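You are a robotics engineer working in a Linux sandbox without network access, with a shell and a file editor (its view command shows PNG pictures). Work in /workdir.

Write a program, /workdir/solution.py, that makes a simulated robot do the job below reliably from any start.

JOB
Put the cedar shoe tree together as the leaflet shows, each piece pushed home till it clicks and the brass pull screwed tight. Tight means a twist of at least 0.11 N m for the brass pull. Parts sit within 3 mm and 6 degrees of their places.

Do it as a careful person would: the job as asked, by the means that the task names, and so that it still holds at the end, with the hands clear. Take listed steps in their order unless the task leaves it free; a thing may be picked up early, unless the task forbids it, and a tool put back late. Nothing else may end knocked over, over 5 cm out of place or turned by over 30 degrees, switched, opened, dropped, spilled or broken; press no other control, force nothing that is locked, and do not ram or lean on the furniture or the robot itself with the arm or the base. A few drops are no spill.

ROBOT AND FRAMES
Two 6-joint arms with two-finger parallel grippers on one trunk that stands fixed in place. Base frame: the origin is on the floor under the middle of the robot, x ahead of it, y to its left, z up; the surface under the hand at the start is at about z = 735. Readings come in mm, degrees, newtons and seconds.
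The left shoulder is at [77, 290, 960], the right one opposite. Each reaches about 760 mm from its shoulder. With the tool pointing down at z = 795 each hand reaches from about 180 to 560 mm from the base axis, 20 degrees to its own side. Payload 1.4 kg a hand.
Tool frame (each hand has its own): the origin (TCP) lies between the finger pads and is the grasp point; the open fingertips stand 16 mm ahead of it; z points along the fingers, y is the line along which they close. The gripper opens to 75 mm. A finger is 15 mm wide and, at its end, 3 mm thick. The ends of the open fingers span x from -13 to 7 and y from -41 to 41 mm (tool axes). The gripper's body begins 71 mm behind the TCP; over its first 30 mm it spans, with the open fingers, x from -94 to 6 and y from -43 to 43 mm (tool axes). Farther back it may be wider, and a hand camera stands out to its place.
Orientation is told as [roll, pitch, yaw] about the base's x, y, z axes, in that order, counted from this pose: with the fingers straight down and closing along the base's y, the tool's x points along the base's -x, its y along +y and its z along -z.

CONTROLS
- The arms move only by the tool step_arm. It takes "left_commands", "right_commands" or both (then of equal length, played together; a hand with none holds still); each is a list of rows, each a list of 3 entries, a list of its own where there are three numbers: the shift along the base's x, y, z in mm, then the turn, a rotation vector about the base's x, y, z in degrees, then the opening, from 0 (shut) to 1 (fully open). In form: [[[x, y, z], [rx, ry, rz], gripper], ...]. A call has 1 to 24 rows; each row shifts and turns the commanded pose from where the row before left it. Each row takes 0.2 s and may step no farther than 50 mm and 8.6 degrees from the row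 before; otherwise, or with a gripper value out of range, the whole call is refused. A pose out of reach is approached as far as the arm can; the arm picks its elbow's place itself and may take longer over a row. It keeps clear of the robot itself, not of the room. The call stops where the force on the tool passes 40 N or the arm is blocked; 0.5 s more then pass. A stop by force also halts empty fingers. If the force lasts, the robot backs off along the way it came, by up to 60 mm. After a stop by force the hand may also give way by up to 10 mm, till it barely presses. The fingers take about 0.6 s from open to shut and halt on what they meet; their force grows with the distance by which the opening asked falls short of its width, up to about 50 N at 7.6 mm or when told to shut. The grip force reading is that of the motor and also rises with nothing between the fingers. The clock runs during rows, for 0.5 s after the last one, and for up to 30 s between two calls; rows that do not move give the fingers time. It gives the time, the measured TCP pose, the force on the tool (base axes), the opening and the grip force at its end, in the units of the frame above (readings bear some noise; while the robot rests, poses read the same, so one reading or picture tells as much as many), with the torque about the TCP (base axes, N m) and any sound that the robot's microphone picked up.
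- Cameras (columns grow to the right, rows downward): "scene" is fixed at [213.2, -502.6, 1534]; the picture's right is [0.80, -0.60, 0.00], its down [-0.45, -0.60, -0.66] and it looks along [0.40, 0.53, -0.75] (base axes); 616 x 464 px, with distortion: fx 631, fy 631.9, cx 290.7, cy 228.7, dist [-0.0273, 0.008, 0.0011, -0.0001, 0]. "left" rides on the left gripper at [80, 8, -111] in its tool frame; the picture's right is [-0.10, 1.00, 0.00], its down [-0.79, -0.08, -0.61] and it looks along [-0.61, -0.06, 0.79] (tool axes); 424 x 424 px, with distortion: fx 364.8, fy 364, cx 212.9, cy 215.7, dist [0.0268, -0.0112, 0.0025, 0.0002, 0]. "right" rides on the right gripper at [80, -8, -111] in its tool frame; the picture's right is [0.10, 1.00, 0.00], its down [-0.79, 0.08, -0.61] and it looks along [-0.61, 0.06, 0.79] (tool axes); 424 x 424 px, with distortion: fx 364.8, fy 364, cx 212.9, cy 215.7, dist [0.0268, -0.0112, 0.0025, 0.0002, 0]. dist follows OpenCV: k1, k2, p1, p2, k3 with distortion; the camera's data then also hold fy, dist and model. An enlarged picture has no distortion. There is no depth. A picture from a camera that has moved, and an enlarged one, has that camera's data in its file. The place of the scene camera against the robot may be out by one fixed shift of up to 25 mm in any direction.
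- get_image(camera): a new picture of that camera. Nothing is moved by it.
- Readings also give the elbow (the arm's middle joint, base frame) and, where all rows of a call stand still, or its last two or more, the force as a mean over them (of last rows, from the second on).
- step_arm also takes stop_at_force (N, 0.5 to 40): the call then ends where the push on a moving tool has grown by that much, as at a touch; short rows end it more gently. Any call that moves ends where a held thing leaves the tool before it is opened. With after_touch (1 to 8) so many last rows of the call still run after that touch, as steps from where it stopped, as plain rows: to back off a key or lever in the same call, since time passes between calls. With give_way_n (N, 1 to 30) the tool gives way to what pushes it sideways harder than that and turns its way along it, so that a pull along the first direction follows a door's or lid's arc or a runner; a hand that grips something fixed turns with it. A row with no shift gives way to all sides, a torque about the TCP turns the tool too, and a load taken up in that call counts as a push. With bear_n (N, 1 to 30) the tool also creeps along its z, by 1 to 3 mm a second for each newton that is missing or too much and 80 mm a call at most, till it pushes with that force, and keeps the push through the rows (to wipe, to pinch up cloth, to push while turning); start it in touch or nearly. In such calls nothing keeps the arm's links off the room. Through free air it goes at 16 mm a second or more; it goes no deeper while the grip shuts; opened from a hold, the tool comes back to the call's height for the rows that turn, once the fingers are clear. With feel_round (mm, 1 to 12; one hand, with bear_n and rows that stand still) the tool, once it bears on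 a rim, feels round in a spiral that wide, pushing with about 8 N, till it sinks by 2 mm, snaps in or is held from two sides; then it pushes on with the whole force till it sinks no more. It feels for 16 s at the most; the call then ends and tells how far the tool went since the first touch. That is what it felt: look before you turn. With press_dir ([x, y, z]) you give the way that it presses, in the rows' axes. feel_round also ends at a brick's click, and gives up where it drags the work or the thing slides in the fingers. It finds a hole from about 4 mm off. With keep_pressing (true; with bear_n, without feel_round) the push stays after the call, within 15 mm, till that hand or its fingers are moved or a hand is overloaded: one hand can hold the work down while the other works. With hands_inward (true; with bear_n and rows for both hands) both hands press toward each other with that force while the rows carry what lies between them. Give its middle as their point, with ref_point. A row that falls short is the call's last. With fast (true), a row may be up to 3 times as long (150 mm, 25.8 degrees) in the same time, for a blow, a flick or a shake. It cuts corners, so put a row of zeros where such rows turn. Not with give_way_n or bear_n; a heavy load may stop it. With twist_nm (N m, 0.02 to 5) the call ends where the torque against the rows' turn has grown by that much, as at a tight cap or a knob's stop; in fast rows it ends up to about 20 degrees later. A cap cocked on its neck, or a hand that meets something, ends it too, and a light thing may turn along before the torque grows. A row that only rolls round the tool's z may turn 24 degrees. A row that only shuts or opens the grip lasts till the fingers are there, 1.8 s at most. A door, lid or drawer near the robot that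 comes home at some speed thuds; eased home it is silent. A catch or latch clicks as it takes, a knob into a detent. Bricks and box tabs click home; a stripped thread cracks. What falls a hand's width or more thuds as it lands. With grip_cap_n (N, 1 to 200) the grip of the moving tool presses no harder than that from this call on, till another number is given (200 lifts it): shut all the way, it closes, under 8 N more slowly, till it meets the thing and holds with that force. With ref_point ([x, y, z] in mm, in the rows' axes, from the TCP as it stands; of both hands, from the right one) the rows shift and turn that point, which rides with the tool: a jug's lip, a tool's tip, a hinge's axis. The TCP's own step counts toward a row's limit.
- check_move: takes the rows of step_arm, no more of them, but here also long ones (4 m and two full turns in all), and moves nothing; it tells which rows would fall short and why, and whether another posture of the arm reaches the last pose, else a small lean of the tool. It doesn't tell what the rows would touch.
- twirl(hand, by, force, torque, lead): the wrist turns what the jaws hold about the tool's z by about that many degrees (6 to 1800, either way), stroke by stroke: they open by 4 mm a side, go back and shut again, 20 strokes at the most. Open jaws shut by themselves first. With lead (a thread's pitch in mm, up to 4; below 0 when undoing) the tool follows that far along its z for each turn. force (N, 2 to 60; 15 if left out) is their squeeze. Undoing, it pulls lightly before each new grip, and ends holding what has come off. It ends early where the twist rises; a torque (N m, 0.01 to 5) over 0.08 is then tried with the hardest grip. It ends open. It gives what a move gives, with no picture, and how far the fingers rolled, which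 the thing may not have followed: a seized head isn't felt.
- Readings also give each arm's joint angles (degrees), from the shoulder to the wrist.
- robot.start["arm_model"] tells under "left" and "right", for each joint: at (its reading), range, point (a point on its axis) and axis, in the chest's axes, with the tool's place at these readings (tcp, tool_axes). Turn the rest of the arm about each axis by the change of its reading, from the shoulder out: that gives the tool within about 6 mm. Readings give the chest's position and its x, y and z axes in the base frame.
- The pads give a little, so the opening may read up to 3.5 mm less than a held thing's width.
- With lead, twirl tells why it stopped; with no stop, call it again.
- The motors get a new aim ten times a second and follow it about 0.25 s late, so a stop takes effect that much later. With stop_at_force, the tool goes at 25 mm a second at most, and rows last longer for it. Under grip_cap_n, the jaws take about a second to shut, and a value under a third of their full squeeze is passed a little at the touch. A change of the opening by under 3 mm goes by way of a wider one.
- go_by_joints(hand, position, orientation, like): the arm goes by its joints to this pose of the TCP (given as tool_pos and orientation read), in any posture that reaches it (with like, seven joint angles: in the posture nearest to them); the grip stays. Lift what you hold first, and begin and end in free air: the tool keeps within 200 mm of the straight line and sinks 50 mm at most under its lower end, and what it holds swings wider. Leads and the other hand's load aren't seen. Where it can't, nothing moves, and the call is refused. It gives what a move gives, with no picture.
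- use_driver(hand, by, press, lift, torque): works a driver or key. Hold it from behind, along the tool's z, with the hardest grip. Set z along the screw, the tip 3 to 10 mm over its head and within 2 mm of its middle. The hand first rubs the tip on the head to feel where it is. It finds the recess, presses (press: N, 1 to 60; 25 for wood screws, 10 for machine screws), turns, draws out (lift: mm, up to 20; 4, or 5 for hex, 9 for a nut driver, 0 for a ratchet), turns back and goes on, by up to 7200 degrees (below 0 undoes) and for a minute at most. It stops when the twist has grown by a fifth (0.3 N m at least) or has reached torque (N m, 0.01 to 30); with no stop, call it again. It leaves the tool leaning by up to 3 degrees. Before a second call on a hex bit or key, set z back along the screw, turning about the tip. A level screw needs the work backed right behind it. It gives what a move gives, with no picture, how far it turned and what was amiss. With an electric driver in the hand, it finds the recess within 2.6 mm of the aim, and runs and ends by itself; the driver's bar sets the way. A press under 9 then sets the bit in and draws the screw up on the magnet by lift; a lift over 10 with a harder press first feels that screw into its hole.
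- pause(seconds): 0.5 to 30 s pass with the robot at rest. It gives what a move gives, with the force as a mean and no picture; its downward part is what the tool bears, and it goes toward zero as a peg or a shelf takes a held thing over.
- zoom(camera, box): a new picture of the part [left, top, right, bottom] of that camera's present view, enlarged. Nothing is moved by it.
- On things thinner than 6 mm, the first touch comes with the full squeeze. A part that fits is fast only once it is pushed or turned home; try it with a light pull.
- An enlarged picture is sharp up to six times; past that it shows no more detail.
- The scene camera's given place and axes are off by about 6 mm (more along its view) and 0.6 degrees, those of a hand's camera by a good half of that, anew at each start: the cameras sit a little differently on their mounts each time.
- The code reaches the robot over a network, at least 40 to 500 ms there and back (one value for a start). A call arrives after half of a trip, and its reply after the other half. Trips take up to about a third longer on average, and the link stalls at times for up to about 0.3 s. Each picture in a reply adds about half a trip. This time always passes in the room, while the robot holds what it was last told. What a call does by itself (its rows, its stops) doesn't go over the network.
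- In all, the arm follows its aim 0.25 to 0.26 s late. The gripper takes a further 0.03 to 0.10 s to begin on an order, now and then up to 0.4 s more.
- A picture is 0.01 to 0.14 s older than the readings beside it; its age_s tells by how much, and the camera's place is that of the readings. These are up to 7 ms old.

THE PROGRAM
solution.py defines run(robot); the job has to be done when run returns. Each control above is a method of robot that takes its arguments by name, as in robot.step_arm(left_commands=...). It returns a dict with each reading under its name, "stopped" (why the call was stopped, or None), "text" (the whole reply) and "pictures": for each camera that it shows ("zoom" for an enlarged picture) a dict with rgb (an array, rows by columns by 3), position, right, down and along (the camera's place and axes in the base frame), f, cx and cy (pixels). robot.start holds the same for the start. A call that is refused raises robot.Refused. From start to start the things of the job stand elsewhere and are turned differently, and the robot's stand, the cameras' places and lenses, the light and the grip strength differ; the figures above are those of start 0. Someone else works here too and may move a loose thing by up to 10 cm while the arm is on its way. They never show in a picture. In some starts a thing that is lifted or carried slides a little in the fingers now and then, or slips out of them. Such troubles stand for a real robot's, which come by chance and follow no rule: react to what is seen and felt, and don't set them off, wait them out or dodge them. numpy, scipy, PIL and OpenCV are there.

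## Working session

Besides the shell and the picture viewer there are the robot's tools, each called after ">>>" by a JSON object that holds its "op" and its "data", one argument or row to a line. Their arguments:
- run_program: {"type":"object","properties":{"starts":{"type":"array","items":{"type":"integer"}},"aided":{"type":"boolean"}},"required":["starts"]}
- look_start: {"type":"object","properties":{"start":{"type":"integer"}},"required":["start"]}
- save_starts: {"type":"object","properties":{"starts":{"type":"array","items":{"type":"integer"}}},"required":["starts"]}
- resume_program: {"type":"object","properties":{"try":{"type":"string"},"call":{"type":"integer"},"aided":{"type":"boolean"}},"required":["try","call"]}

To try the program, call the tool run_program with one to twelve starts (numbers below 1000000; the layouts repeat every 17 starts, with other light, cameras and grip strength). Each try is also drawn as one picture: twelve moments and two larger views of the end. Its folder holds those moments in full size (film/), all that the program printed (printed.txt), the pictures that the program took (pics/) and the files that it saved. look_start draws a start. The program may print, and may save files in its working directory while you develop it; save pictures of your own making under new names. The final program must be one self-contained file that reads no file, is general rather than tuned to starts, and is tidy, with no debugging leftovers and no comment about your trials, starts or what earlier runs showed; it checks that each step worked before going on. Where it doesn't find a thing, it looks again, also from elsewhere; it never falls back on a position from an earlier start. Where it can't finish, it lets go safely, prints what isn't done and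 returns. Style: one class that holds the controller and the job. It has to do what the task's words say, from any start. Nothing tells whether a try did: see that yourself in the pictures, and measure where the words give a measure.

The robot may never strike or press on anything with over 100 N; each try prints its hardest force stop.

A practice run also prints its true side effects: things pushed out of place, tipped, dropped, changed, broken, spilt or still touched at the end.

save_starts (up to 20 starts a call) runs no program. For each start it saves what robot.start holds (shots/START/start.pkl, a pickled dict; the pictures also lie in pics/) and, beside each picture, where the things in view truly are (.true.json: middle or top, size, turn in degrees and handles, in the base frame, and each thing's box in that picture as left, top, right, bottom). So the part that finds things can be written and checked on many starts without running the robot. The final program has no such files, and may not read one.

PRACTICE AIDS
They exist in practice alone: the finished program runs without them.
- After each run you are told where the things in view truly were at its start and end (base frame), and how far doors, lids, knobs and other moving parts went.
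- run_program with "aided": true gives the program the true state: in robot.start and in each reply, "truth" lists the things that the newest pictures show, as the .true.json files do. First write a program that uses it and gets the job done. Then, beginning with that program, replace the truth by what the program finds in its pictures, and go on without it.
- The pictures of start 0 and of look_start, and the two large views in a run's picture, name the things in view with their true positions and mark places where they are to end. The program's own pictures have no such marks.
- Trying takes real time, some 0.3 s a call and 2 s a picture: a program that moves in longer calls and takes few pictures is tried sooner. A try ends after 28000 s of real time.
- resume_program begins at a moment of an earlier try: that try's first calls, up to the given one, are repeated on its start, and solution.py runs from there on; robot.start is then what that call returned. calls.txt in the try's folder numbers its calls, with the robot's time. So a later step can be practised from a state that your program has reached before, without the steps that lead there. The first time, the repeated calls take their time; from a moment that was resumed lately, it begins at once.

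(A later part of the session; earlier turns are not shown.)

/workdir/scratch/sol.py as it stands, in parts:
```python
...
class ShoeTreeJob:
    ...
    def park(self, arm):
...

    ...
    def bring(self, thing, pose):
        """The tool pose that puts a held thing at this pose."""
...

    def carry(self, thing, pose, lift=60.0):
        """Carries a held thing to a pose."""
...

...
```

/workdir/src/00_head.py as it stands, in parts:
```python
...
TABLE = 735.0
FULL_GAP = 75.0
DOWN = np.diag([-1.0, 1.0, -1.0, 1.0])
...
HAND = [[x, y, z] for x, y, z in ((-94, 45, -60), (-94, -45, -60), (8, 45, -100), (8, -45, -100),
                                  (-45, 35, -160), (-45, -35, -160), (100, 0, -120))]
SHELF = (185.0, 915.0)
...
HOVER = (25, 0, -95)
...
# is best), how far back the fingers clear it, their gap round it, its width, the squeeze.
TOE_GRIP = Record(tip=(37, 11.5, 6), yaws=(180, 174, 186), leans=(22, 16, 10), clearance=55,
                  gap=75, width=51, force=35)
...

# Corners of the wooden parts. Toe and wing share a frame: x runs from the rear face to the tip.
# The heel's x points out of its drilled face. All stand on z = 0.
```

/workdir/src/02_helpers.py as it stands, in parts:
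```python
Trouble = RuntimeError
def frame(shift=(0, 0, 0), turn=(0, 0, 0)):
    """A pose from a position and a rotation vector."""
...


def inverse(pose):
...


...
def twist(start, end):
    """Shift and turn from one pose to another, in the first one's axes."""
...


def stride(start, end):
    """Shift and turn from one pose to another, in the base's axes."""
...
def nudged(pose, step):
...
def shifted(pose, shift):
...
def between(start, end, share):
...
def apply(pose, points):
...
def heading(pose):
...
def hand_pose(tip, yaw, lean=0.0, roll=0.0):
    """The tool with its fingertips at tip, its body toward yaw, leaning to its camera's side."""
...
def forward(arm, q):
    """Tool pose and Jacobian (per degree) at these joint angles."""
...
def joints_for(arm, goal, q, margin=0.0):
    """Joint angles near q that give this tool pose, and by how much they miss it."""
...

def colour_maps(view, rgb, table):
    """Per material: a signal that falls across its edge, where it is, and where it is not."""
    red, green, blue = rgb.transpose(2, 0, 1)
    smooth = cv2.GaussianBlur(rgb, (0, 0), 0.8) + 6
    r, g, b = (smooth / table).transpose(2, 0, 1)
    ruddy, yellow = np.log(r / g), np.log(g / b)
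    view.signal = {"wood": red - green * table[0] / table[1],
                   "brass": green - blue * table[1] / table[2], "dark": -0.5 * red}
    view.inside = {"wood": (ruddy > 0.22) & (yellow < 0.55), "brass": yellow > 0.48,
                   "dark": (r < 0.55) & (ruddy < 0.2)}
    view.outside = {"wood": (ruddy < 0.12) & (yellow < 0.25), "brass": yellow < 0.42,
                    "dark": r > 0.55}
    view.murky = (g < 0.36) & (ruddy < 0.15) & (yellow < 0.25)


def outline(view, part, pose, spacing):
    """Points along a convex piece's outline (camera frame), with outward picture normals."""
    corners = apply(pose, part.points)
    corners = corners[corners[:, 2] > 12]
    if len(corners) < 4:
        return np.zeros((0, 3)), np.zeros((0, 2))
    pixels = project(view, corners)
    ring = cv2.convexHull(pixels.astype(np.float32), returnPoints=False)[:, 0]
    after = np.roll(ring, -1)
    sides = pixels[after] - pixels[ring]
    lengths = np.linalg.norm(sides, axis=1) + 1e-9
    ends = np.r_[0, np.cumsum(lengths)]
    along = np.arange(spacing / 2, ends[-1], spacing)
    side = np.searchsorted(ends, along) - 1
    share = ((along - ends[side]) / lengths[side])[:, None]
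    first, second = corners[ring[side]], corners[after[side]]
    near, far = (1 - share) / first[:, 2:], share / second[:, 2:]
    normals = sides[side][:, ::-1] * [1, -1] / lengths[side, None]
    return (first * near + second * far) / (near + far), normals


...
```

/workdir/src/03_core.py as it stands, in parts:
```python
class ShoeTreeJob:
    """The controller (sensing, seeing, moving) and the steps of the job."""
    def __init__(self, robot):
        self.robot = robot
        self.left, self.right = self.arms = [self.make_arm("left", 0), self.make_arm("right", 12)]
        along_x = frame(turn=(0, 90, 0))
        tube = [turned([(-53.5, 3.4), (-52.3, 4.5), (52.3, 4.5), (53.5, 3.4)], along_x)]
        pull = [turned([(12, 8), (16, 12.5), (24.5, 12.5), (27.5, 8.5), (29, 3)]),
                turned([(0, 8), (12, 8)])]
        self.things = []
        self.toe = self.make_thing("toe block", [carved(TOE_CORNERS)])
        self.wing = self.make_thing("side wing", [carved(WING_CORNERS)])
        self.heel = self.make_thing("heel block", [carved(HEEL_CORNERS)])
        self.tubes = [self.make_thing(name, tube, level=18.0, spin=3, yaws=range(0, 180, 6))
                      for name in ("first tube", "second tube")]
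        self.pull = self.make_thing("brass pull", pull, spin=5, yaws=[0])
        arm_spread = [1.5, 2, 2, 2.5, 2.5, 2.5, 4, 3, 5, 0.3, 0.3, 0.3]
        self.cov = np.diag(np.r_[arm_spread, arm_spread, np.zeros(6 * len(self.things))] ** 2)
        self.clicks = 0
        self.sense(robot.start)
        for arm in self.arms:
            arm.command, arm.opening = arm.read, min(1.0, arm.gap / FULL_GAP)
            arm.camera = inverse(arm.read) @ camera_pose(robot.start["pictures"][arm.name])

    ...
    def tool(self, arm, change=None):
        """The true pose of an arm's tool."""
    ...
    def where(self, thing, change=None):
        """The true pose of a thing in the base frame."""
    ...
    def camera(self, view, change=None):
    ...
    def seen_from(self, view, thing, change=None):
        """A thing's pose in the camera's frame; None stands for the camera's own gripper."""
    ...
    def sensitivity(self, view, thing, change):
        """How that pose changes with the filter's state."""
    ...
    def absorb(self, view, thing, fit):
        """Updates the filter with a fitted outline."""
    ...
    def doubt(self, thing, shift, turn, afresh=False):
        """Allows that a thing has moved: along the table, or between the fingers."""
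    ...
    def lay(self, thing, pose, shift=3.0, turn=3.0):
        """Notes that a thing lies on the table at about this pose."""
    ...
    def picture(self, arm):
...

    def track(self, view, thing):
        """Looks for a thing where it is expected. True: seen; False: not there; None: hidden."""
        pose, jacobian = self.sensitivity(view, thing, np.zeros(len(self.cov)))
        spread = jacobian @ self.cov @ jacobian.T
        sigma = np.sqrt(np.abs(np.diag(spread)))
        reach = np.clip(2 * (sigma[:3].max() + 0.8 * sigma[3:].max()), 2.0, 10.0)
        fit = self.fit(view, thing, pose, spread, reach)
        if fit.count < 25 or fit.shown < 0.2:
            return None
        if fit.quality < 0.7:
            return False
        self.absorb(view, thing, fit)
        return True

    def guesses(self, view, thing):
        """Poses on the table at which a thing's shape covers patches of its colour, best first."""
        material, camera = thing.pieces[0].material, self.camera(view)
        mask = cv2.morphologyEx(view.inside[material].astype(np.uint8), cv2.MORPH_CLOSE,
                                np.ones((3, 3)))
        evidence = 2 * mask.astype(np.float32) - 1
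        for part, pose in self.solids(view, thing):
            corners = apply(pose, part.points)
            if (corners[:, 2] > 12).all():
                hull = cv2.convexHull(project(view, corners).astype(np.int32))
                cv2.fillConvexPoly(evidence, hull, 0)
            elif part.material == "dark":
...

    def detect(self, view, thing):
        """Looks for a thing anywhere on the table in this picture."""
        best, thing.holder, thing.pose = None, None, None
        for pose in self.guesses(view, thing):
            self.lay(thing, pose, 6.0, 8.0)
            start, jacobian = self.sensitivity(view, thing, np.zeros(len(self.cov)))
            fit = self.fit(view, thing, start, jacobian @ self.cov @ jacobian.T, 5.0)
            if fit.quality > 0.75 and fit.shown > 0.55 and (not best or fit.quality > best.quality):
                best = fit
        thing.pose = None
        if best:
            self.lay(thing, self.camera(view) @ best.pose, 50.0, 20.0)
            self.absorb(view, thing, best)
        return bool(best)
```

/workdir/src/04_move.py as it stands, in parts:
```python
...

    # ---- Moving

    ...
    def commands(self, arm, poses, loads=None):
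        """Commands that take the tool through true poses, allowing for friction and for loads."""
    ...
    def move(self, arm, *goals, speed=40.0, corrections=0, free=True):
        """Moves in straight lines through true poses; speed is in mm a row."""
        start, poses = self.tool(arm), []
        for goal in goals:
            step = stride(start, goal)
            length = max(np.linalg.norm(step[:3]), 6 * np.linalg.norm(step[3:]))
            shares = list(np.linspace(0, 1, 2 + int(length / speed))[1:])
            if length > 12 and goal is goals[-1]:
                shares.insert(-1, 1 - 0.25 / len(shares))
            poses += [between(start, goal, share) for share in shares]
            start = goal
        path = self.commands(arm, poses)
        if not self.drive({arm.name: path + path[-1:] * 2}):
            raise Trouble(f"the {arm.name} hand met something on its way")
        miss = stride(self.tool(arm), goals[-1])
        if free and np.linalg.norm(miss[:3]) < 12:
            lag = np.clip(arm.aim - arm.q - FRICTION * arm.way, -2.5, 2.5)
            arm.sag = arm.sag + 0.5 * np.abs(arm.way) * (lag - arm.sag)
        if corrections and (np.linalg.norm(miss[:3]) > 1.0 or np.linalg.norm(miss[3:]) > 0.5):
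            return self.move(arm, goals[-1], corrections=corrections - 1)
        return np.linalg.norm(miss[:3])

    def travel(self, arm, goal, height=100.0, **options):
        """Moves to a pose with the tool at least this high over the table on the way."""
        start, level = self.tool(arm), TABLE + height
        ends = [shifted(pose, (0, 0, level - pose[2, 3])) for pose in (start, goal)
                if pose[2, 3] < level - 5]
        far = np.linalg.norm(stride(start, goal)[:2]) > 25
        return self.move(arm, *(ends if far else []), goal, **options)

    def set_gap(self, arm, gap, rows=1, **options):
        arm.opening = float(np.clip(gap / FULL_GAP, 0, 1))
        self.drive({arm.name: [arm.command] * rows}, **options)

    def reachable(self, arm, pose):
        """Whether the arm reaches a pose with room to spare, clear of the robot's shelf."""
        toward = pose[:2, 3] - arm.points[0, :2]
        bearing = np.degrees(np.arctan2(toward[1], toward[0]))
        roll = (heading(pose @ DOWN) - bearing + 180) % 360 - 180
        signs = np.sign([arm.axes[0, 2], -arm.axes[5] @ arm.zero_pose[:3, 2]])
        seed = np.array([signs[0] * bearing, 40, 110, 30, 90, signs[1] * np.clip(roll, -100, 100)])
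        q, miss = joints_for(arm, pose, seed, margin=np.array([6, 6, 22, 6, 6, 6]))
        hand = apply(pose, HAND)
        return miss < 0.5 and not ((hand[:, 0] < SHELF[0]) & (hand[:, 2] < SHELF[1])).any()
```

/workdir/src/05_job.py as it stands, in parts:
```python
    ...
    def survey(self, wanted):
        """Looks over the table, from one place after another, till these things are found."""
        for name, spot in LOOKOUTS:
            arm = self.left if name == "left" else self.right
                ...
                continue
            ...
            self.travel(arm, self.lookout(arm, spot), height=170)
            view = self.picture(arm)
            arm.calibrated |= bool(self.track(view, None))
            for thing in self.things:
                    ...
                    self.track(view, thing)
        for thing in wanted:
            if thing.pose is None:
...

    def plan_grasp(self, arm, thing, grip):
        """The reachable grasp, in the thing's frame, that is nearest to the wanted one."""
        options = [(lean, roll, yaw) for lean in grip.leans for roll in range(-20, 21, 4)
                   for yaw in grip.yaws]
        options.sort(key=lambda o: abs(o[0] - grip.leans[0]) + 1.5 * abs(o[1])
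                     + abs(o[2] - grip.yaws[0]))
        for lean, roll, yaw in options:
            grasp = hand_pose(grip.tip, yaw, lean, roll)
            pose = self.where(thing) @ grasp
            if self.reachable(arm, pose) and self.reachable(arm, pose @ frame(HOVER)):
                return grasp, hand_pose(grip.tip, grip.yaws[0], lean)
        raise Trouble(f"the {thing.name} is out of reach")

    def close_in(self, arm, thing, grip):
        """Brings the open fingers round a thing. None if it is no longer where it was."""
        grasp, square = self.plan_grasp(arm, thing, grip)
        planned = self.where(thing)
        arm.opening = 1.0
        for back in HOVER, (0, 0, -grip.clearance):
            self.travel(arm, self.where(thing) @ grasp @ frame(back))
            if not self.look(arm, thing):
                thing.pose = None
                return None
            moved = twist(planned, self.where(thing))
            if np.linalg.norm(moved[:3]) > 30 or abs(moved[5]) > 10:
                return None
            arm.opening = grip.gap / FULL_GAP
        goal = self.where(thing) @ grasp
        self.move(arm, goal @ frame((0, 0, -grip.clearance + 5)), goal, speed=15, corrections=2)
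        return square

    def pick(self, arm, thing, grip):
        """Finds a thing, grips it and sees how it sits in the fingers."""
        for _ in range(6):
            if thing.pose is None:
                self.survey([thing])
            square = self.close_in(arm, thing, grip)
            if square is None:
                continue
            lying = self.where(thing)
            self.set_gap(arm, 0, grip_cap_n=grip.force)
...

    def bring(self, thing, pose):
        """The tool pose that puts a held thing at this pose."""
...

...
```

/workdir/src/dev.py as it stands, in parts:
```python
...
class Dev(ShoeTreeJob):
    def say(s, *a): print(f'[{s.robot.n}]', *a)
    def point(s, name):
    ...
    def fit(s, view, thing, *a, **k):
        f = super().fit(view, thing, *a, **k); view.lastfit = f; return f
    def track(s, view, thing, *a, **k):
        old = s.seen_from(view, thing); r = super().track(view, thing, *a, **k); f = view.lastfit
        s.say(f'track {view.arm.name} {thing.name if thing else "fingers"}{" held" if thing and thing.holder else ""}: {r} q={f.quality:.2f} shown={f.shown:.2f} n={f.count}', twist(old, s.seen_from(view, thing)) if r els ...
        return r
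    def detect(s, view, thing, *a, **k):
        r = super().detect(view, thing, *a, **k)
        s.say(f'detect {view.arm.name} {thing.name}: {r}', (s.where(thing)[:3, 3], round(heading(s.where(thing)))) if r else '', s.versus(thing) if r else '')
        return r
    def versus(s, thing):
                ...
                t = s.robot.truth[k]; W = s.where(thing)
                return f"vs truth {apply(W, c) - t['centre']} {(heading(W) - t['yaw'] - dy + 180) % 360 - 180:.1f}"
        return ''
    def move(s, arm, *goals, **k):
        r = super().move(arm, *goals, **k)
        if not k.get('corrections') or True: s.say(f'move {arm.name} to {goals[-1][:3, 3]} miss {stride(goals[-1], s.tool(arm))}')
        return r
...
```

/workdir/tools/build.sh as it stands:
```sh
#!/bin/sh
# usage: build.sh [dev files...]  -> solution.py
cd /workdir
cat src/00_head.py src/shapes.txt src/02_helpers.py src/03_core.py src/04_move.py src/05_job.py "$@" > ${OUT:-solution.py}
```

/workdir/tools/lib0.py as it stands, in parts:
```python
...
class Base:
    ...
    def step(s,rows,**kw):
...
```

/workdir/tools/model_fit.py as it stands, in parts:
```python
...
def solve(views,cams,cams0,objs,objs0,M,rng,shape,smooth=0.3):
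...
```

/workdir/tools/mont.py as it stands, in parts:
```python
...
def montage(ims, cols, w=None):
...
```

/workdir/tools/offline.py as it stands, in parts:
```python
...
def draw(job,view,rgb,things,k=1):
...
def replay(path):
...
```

View /workdir/scratch/a.png

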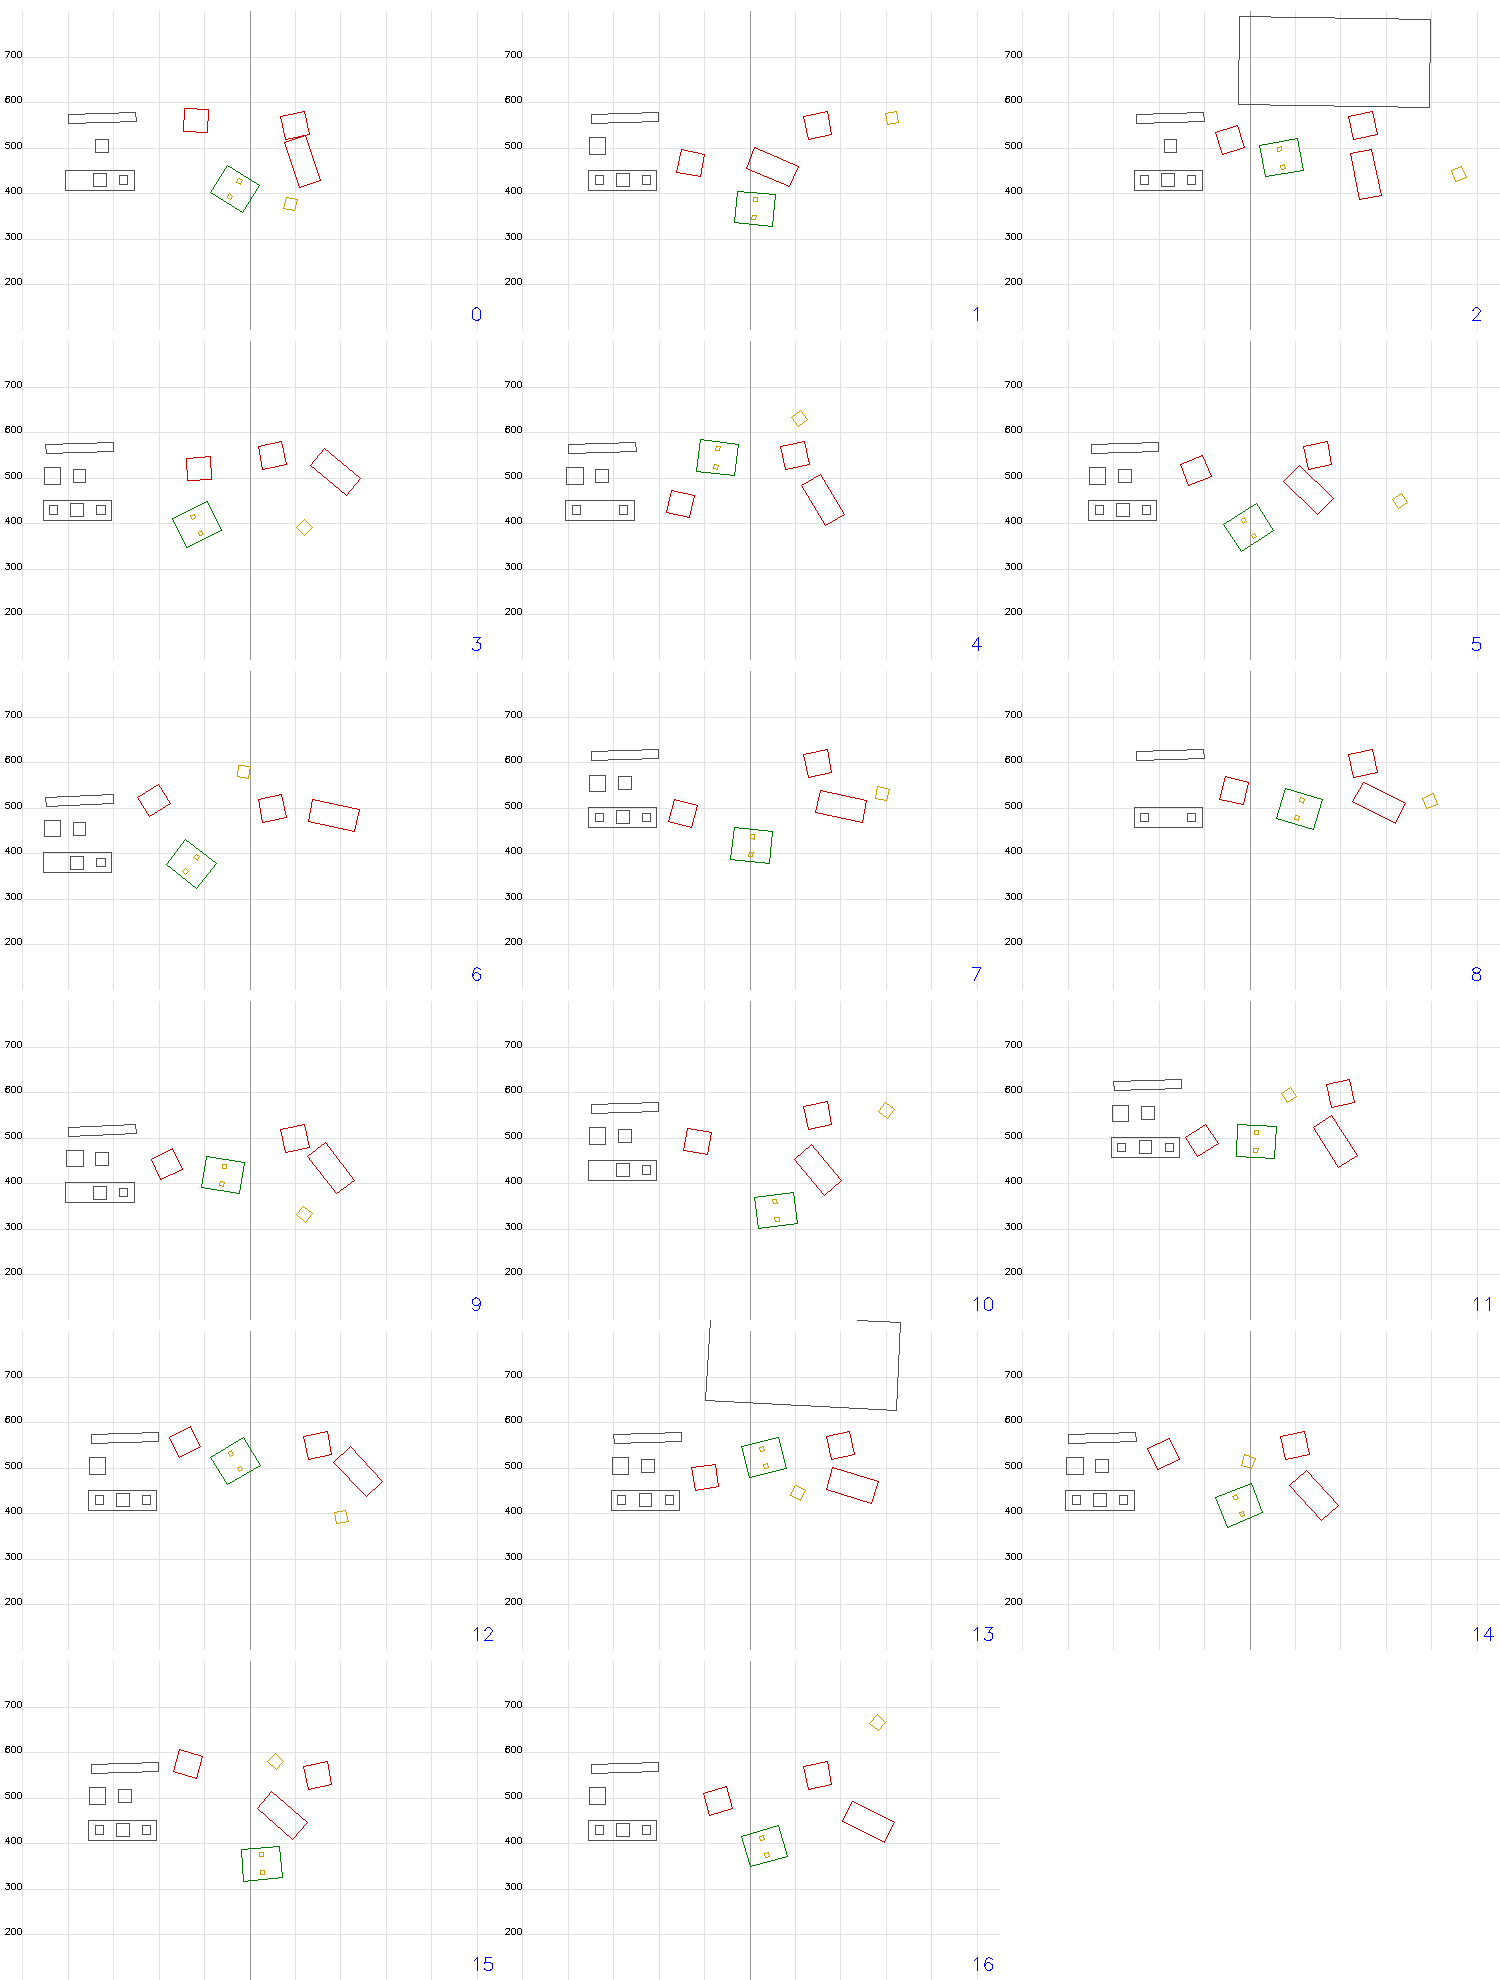

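```bash
cd /workdir; python3 - <<'E'
p='src/02_helpers.py'; s=open(p).read()
old=s[s.index("def colour_maps"):s.index("def outline")]
new='''def colour_maps(view, rgb, table):
    """Per material: a signal that falls across its edge, where it is, and where it is not."""
    red, green, blue = (rgb * table[1] / table).transpose(2, 0, 1)
    r, g, b = ((cv2.GaussianBlur(rgb, (0, 0), 0.8) + 6) / table).transpose(2, 0, 1)
    ruddy, yellow = np.log(r / g), np.log(g / b)
    view.signal = {"wood": red - green, "brass": green - 0.4 * red - 0.9 * blue, "dark": -0.5 * red}
    view.patch = {"wood": (ruddy > 0.22) & (yellow < 0.55), "brass": yellow > 0.48}
    dull_brass = (yellow > 0.2) & (yellow > 2.5 * ruddy) & (b < 0.4)
    view.inside = {"wood": view.patch["wood"], "brass": view.patch["brass"] | dull_brass,
                   "dark": (r < 0.55) & (ruddy < 0.2)}
    view.outside = {"wood": (ruddy < 0.12) & (yellow < 0.25),
                    "brass": (yellow < 0.42) | (ruddy > 0.3), "dark": r > 0.55}
    view.murky = (g < 0.36) & (ruddy < 0.15) & (yellow < 0.25)


'''
s=s.replace(old,new); open(p,'w').write(s)

p='src/03_core.py'; s=open(p).read()
old=s[s.index("    def track(self"):s.index("    def guesses")]
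new='''    def expect(self, view, thing):
        """Where a thing should show in the camera's frame, and the covariance of that."""
        pose, jacobian = self.sensitivity(view, thing, np.zeros(len(self.cov)))
        return pose, jacobian @ self.cov @ jacobian.T

    def track(self, view, thing):
        """Looks for a thing where it is expected. True: seen; False: not there; None: hidden."""
        settled, best = self.cov, None
        for shift, turn, penalty in (0.15, 0.15, 0.0), (4.0, 6.0, 0.06):
            self.cov = settled.copy()
            if thing:
                self.doubt(thing, shift, turn)
            pose, spread = self.expect(view, thing)
            sigma = np.sqrt(np.abs(np.diag(spread)))
            reach = np.clip(2 * (sigma[:3].max() + 0.8 * sigma[3:].max()), 2.0, 10.0)
            fit = self.fit(view, thing, pose, spread, reach)
            fit.cov, fit.quality = self.cov, fit.quality - penalty
            fit.hidden = fit.count < 25 or fit.shown < 0.2
            if not best or (fit.quality > best.quality and not fit.hidden):
                best = fit
            if best.hidden or best.quality > 0.85:
                break
        if best.hidden or best.quality < 0.66:
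            self.cov = settled
            return None if best.hidden else False
        self.cov = best.cov
        self.absorb(view, thing, best)
        return True

'''
s=s.replace(old,new)
s=s.replace("mask = cv2.morphologyEx(view.inside[material]","mask = cv2.morphologyEx(view.patch[material]")
old=s[s.index("    def detect(self"):]
new='''    def detect(self, view, thing):
        """Looks for a thing anywhere on the table in this picture."""
        known, settled, fits = thing.pose, self.cov.copy(), []
        for pose in self.guesses(view, thing):
            self.lay(thing, pose, 6.0, 8.0)
            fit = self.fit(view, thing, *self.expect(view, thing), 5.0)
            if fit.quality > 0.75 and fit.shown > 0.55:
                fits.append(fit)
        thing.pose, self.cov = known, settled
        if known is not None:
            pose, spread = self.expect(view, thing)
            for fit in fits:
                gap = twist(pose, fit.pose)
                fit.strain = gap @ np.linalg.solve(spread + np.eye(6), gap)
            likely = [fit for fit in fits if fit.strain < 25]
            if likely:
                self.absorb(view, thing, min(likely, key=lambda fit: fit.strain - 50 * fit.quality))
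                return True
        if fits:
            best = max(fits, key=lambda fit: fit.quality)
            self.lay(thing, self.camera(view) @ best.pose, 50.0, 20.0)
            self.absorb(view, thing, best)
        return bool(fits)
'''
s=s.replace(old,new)
s=s.replace("yaws=range(0, 180, 6))","yaws=range(-180, 0, 6))")
open(p,'w').write(s)

p='src/04_move.py'; s=open(p).read()
old=s[:s.index("    # ---- Moving")]
new='''
    def look(self, arm, *wanted):
        """Takes a picture and follows all parts in it. True if the wanted ones are seen."""
        view, missed = self.picture(arm), False
        if not arm.calibrated and arm.gap > FULL_GAP - 2:
            arm.calibrated = bool(self.track(view, None))
        for thing in self.things:
            needed = any(thing is other for other in wanted)
            seen = False if thing.pose is None else self.track(view, thing)
            if seen is False and not thing.holder and (needed or thing.pose is not None):
                seen = self.detect(view, thing)
            missed |= needed and not seen
        return not missed

'''
s=s.replace(old,new)
old=s[s.index("    def travel"):s.index("    def set_gap")]
new='''    def travel(self, arm, goal, height=100.0, **options):
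        """Moves to a pose with the tool this high over the table, turning as the wrist allows."""
        start, level = self.tool(arm), TABLE + height
        if np.linalg.norm(stride(start, goal)[:2]) < 25 and np.abs(stride(start, goal)[3:]).max() < 30:
            return self.move(arm, goal, **options)
        first, last = [shifted(pose, (0, 0, max(0.0, level - pose[2, 3]))) for pose in (start, goal)]
        q_first, q_last = joints_for(arm, first, arm.q)[0], self.posture(arm, last)[0]
        route = []
        for share in np.linspace(0, 1, 2 + int(np.abs(q_last - q_first).max() / 30)):
            pose = forward(arm, q_first + share * (q_last - q_first))[0]
            pose[:3, 3] = between(first, last, share)[:3, 3]
            route.append(pose)
        return self.move(arm, *route[:-1], last, goal, **options)

'''
s=s.replace(old,new)
old=s[s.index("    def reachable"):]
new='''    def posture(self, arm, pose, margin=0.0):
        """The joint angles for a pose, with the elbow up, and by how much they miss it."""
        toward = pose[:2, 3] - arm.points[0, :2]
        bearing = np.degrees(np.arctan2(toward[1], toward[0]))
        roll = (heading(pose @ DOWN) - bearing + 180) % 360 - 180
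        signs = np.sign([arm.axes[0, 2], -arm.axes[5] @ arm.zero_pose[:3, 2]])
        seed = np.array([signs[0] * bearing, 40, 110, 30, 90, signs[1] * np.clip(roll, -100, 100)])
        return joints_for(arm, pose, seed, margin)

    def reachable(self, arm, pose):
        """Whether the arm reaches a pose with room to spare, clear of the robot's shelf."""
        hand = apply(pose, HAND)
        if ((hand[:, 0] < SHELF[0]) & (hand[:, 2] < SHELF[1])).any():
            return False
        return self.posture(arm, pose, np.array([6, 6, 22, 6, 6, 6]))[1] < 0.5
'''
s=s.replace(old,new)
s=s.replace("""            length = max(np.linalg.norm(step[:3]), 6 * np.linalg.norm(step[3:]))
""","""            length = max(np.linalg.norm(step[:3]), 6 * np.linalg.norm(step[3:]))
            if length < 0.01:
                continue
""")
s=s.replace("""            if length > 12 and goal is goals[-1]:
                shares.insert(-1, 1 - 0.25 / len(shares))
            poses += [between(start, goal, share) for share in shares]
            start = goal
""","""            poses += [between(start, goal, share) for share in shares]
            before, start = poses[-2] if len(poses) > 1 else start, goal
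        if np.linalg.norm(stride(before, goals[-1])[:3]) > 12:
            poses.insert(-1, between(before, goals[-1], 0.75))
""")
s=s.replace("start, poses = self.tool(arm), []","start = before = self.tool(arm)\n        poses = []")
s=s.replace("path = self.commands(arm, poses)\n","path = self.commands(arm, poses or [start])\n")
open(p,'w').write(s)

p='src/05_job.py'; s=open(p).read()
old=s[s.index("            view = self.picture(arm)\n"):s.index("        for thing in wanted:")]
s=s.replace(old,"            self.look(arm, *self.things)\n")
old=s[s.index("    def plan_grasp"):s.index("    def bring")]
new='''    def plan_grasp(self, arm, thing, grip):
        """The reachable grasp nearest to the wanted one: a turn of the thing's frame that makes no
        difference to its shape, the tool's pose in that frame, and that pose squared up."""
        options = [(lean, roll, yaw, turn) for lean in grip.leans for roll in range(-20, 21, 4)
                   for yaw in grip.yaws for turn in grip.turns]
        options.sort(key=lambda o: abs(o[0] - grip.leans[0]) + 1.5 * abs(o[1])
                     + abs(o[2] - grip.yaws[0]) + o[3] / 12)
        for lean, roll, yaw, turn in options:
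            turn, grasp = frame(turn=(0, 0, turn)), hand_pose(grip.tip, yaw, lean, roll)
            pose = self.where(thing) @ turn @ grasp
            if self.reachable(arm, pose) and self.reachable(arm, pose @ frame(HOVER)):
                return Record(turn=turn, pose=turn @ grasp,
                              square=hand_pose(grip.tip, grip.yaws[0], lean))
        raise Trouble(f"the {thing.name} is out of reach")

    def close_in(self, arm, thing, grip):
        """Brings the open fingers round a thing. None if it is no longer where it was."""
        grasp, planned = self.plan_grasp(arm, thing, grip), self.where(thing)
        arm.opening = 1.0
        for back in HOVER, (0, 0, -grip.clearance):
            self.travel(arm, self.where(thing) @ grasp.pose @ frame(back))
            if not self.look(arm, thing):
                thing.pose = None
                return None
            moved = twist(planned, self.where(thing))
            if np.linalg.norm(moved[:3]) > 30 or abs(moved[5]) > 10:
                return None
        arm.opening = grip.gap / FULL_GAP
        goal = self.where(thing) @ grasp.pose
        self.move(arm, goal @ frame((0, 0, -grip.clearance + 5)))
        self.move(arm, goal, speed=15, corrections=2)
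        return grasp

    def pick(self, arm, thing, grip):
        """Finds a thing, grips it and sees how it sits in the fingers."""
        for _ in range(6):
            if thing.pose is None:
                self.survey([thing])
            grasp = self.close_in(arm, thing, grip)
            if grasp is None:
                continue
            lying = self.where(thing)
            self.set_gap(arm, 0, grip_cap_n=grip.force)
            if abs(arm.gap - grip.width) < 5:
                miss = twist(lying @ grasp.turn @ grasp.square, self.tool(arm)) * [1, 0, 1, 0, 1, 0]
                thing.holder, thing.pose = arm, inverse(nudged(grasp.square, miss))
                self.doubt(thing, 1.0, 1.5, afresh=True)
                if self.look(arm, thing):
                    return
            self.lay(thing, lying, 10.0, 10.0)
            self.set_gap(arm, grip.gap)
            self.move(arm, self.tool(arm) @ frame(HOVER))
        raise Trouble(f"the {thing.name} could not be gripped")

'''
s=s.replace(old,new); open(p,'w').write(s)

p='src/00_head.py'; s=open(p).read()
old=s[s.index("TOE_GRIP ="):s.index("# Corners of the wooden")]
new='''TOE_GRIP = Record(tip=(37, 11.5, 6), yaws=(180, 174, 186), leans=(22, 16, 10), turns=[0],
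                  clearance=55, gap=75, width=51, force=35)
WING_GRIP = Record(tip=(36, -28.5, 5), yaws=(180, 174, 168, 162, 186, 192), leans=(20, 15, 10),
                   turns=[0], clearance=55, gap=44, width=24, force=30)
TUBE_GRIP = Record(tip=(-8, 0, -8), yaws=[0], leans=(20, 16), turns=(0, 180),
                   clearance=40, gap=30, width=8, force=45)
HOLD_GRIP = Record(tip=(84, 1, 5), yaws=(180, 174, 186), leans=(35, 30, 25), turns=[0],
                   clearance=55, gap=75, width=57, force=35)
HEEL_GRIP = Record(tip=(-22, 0, 8), yaws=(0, 6, -6, 12, -12), leans=(16, 12, 8), turns=[0],
                   clearance=60, gap=75, width=52, force=35)

'''
s=s.replace(old,new); open(p,'w').write(s)

p='src/dev.py'; s=open(p).read()
s=s.replace("""        s.say(f'track {view.arm.name}""","""        if r is not None or getattr(thing,'holder',None): s.say(f'track {view.arm.name}""")
s=s.replace("f = super().fit(view, thing, *a, **k); view.lastfit = f; return f","f = super().fit(view, thing, *a, **k); view.lastfit = f; view.notes.append(round(float(f.quality),2)); return f")
s=s.replace("old = s.seen_from(view, thing); r =","view.notes=[]; old = s.seen_from(view, thing); r =").replace("q={f.quality:.2f}","q={view.notes}")
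s=s.replace("        s.say(f'detect {view","        if r or thing.pose is not None: s.say(f'detect {view")
s=s.replace("""        if not k.get('corrections') or True: s.say(""","""        if s.__dict__.get('said') != s.robot.n: s.said = s.robot.n; s.say(""")
s=s.replace("{(heading(W) - t['yaw'] - dy + 180) % 360 - 180:.1f}","")
open(p,'w').write(s)
E
cat > scratch/t7.py <<'E'
__import__('sys').path.insert(0,'tools')
from offline import *
ims=[]
for f in sys.argv[1:]:
    job,view,rgb=replay(f); arm=view.arm
    of=ShoeTreeJob.fit
    def fit(s,v,t,*a):
        r=of(s,v,t,*a)
        if r.count>24: print('   ',t.name if t else 'fingers',round(r.quality,2),round(r.shown,2),r.count)
        return r
    ShoeTreeJob.fit=fit
    for t in job.tubes:
        if t.pose is not None and not t.holder and heading(t.pose)>0: t.pose=t.pose@frame(turn=(0,0,180)); job.doubt(t,5,5,afresh=True)
    job.robot.get_image=lambda camera,r=job.robot.reply:r
    t0=time.time(); print(f,job.look(arm),time.time()-t0,arm.offsets); ShoeTreeJob.fit=of
    ims.append(draw(job,view,rgb,job.things,2))
cv2.imwrite('scratch/a.png',montage(ims,2,848))
E
python3 scratch/t7.py runs/013_start2/v096.pkl runs/009_start2/v005.pkl runs/009_start2/v013.pkl runs/009_start2/v008.pkl
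```

```text
    toe block 0.99 0.37 154
    heel block 1.0 0.29 60
    first tube 0.91 1.0 113
    second tube 0.86 1.0 110
    brass pull 1.0 0.74 29
runs/013_start2/v096.pkl True 0.24866294860839844 [-0.9  0.4 -0.1  3.   1.2 -2.7]
    fingers 0.85 0.42 106
    fingers 0.85 0.42 106
    side wing 0.0 0.76 65
    side wing 0.0 0.76 65
    side wing 0.43 0.82 36
    side wing 0.9 0.53 41
    side wing 0.55 1.0 65
    side wing 0.23 1.0 96
    side wing 0.39 0.82 31
    side wing 0.46 0.8 39
    side wing 0.31 0.85 34
    side wing 0.23 1.0 84
    first tube 0.39 0.99 68
    first tube 0.42 0.99 67
    first tube 0.83 0.69 42
    first tube 0.41 0.78 80
    first tube 0.41 0.74 70
    second tube 0.0 0.42 30
    second tube 0.0 0.42 30
    second tube 0.46 0.78 80
    second tube 0.41 0.74 70
runs/009_start2/v005.pkl True 0.9615063667297363 [-0.  0.  0. -0. -0.  0.]
    side wing 0.99 1.0 145
    heel block 0.85 0.92 83
    first tube 0.97 1.0 93
    second tube 0.93 1.0 100
runs/009_start2/v013.pkl True 0.18651628494262695 [-0.5 -0.7 -0.   3.4 -1.4  1.2]
    toe block 0.86 1.0 146
    side wing 1.0 1.0 138
runs/009_start2/v008.pkl True 0.1178443431854248 [-0.4 -1.   0.3  3.3 -1.6  1.3]
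```

View /workdir/scratch/a.png

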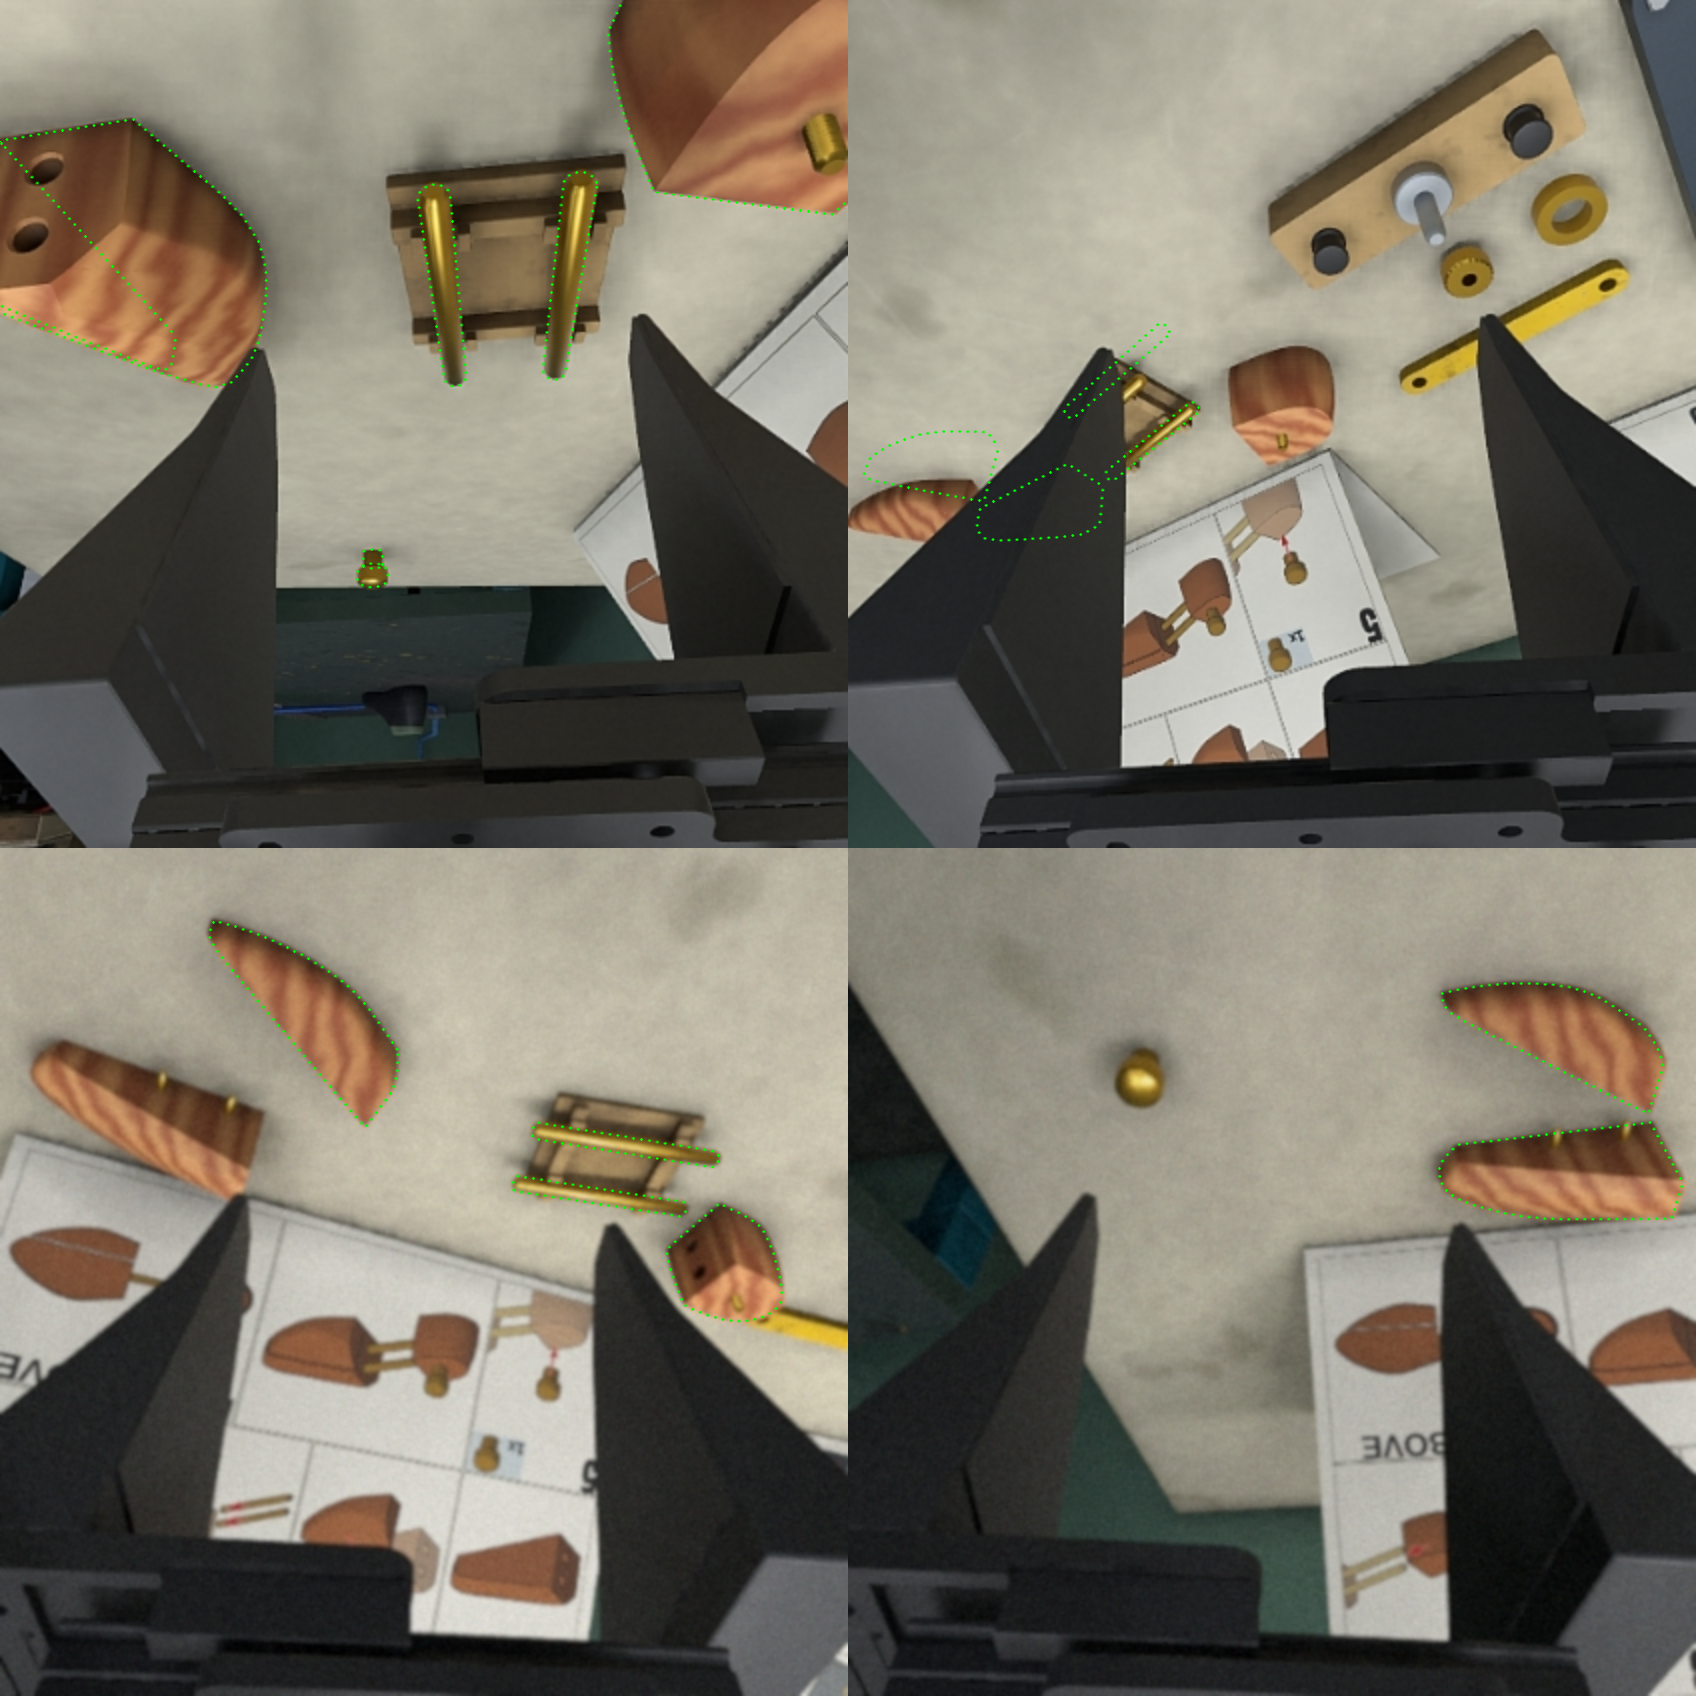

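```bash
cd /workdir; cat > scratch/t8.py <<'E'
__import__('sys').path.insert(0,'tools')
from offline import *
job,view,rgb=replay('runs/009_start2/v005.pkl'); job.track(view,None)
for t in job.wing,job.tubes[0]:
    if t in job.tubes[:1]: t.pose=t.pose@frame(turn=(0,0,180)); job.doubt(t,5,5,afresh=True)
    pose,spread=job.expect(view,t); print(np.sqrt(np.diag(spread)))
    known,cov=t.pose,job.cov.copy()
    for g in job.guesses(view,t):
        job.lay(t,g,6,8); f=job.fit(view,t,*job.expect(view,t),5.)
        if f.quality>.7:
            gap=twist(pose,f.pose); print(f.quality,f.shown,gap,gap@np.linalg.solve(spread+np.eye(6),gap))
    t.pose,job.cov=known,cov
E
sed -i 's/if t in job.tubes\[:1\]/if t is job.tubes[0]/' scratch/t8.py; python3 scratch/t8.py
```

```text
[30.9 33.1 35.3  3.8  2.5  3.9]
0.9 0.5324675324675324 [41.2 48.7  3.8 -0.4 -0.8  4.2] 34.6017007067043
[25.7 29.3 29.3  3.3  3.1  5.8]
0.8314814814814815 0.6885245901639344 [  45.4   20.8   -1.2   -0.3    0.  -178.1] 1126.5821269697765
```

```bash
cd /workdir; python3 - <<'E'
p='src/03_core.py'; s=open(p).read()
s=s.replace("""                fit.strain = gap @ np.linalg.solve(spread + np.eye(6), gap)
""","""                blend = np.eye(6) + (spread + np.eye(6)) @ fit.weight
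                fit.strain = gap @ fit.weight @ np.linalg.solve(blend, gap)
""")
open(p,'w').write(s)
p='scratch/t8.py'; s=open(p).read()
s=s.replace("gap@np.linalg.solve(spread+np.eye(6),gap)","gap@f.weight@np.linalg.solve(np.eye(6)+(spread+np.eye(6))@f.weight,gap)").replace("    pose,spread=","    t.yaws=range(-180,0,6)\n    pose,spread=")
open(p,'w').write(s)
E
python3 scratch/t8.py
cat > src/x5.py <<'E'
RESUME='/workdir/runs/011_start2/cp_end.pkl'
def rel(j,t):
    T=inverse(j.where(j.toe))@j.where(t); r=np.r_[apply(T,[53.5,0,0]),np.degrees(T[1:3,0])]; j.say('REL tip,yaw,pitch', r); return r
def experiment(j):
    R,L=j.right,j.left
    j.toe.pieces=j.toe.pieces+j.wing.pieces; j.wing.pose=None; j.things=[t for t in j.things if t is not j.wing]
    for t in j.tubes: t.yaws=range(-180,0,6); t.pose=t.pose@frame(turn=(0,0,180)); j.doubt(t,5,5,afresh=True)
    j.park(R)
    t=j.tubes[1]
    j.pick(L,t,TUBE_GRIP); j.point('tube')
    seat=lambda d,z=14: j.where(j.toe)@frame((d-53.5,1,z))
    j.carry(t,seat(-30,30),lift=40)
    j.look(L,t,j.toe); rel(j,t); j.point('behind')
    j.move(L,j.bring(t,seat(-8)),speed=10,corrections=2)
    j.look(L,t,j.toe); rel(j,t); j.point('before')
    j.close_in(R,j.toe,HOLD_GRIP); j.set_gap(R,0,grip_cap_n=35); j.doubt(j.toe,1.5,1.5)
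    j.look(R,j.toe,t); rel(j,t)
    j.look(L,t,j.toe); rel(j,t); j.point('held')
E
tools/build.sh src/dev.py src/x5.py
```

```text
[30.9 33.1 35.3  3.8  2.5  3.9]
0.8888888888888888 0.5324675324675324 [42.7 50.9  2.  -0.8 -1.2  3.8] 6.9987900954325095
0.8 0.5466666666666666 [42.8 48.   4.4  0.6  0.1  5.8] 8.45653691597036
[25.7 29.3 29.3  3.3  3.1  5.8]
0.8314814814814815 0.6885245901639344 [45.4 20.8 -1.2  0.   0.2  1.9] 1.4806363759963725
```

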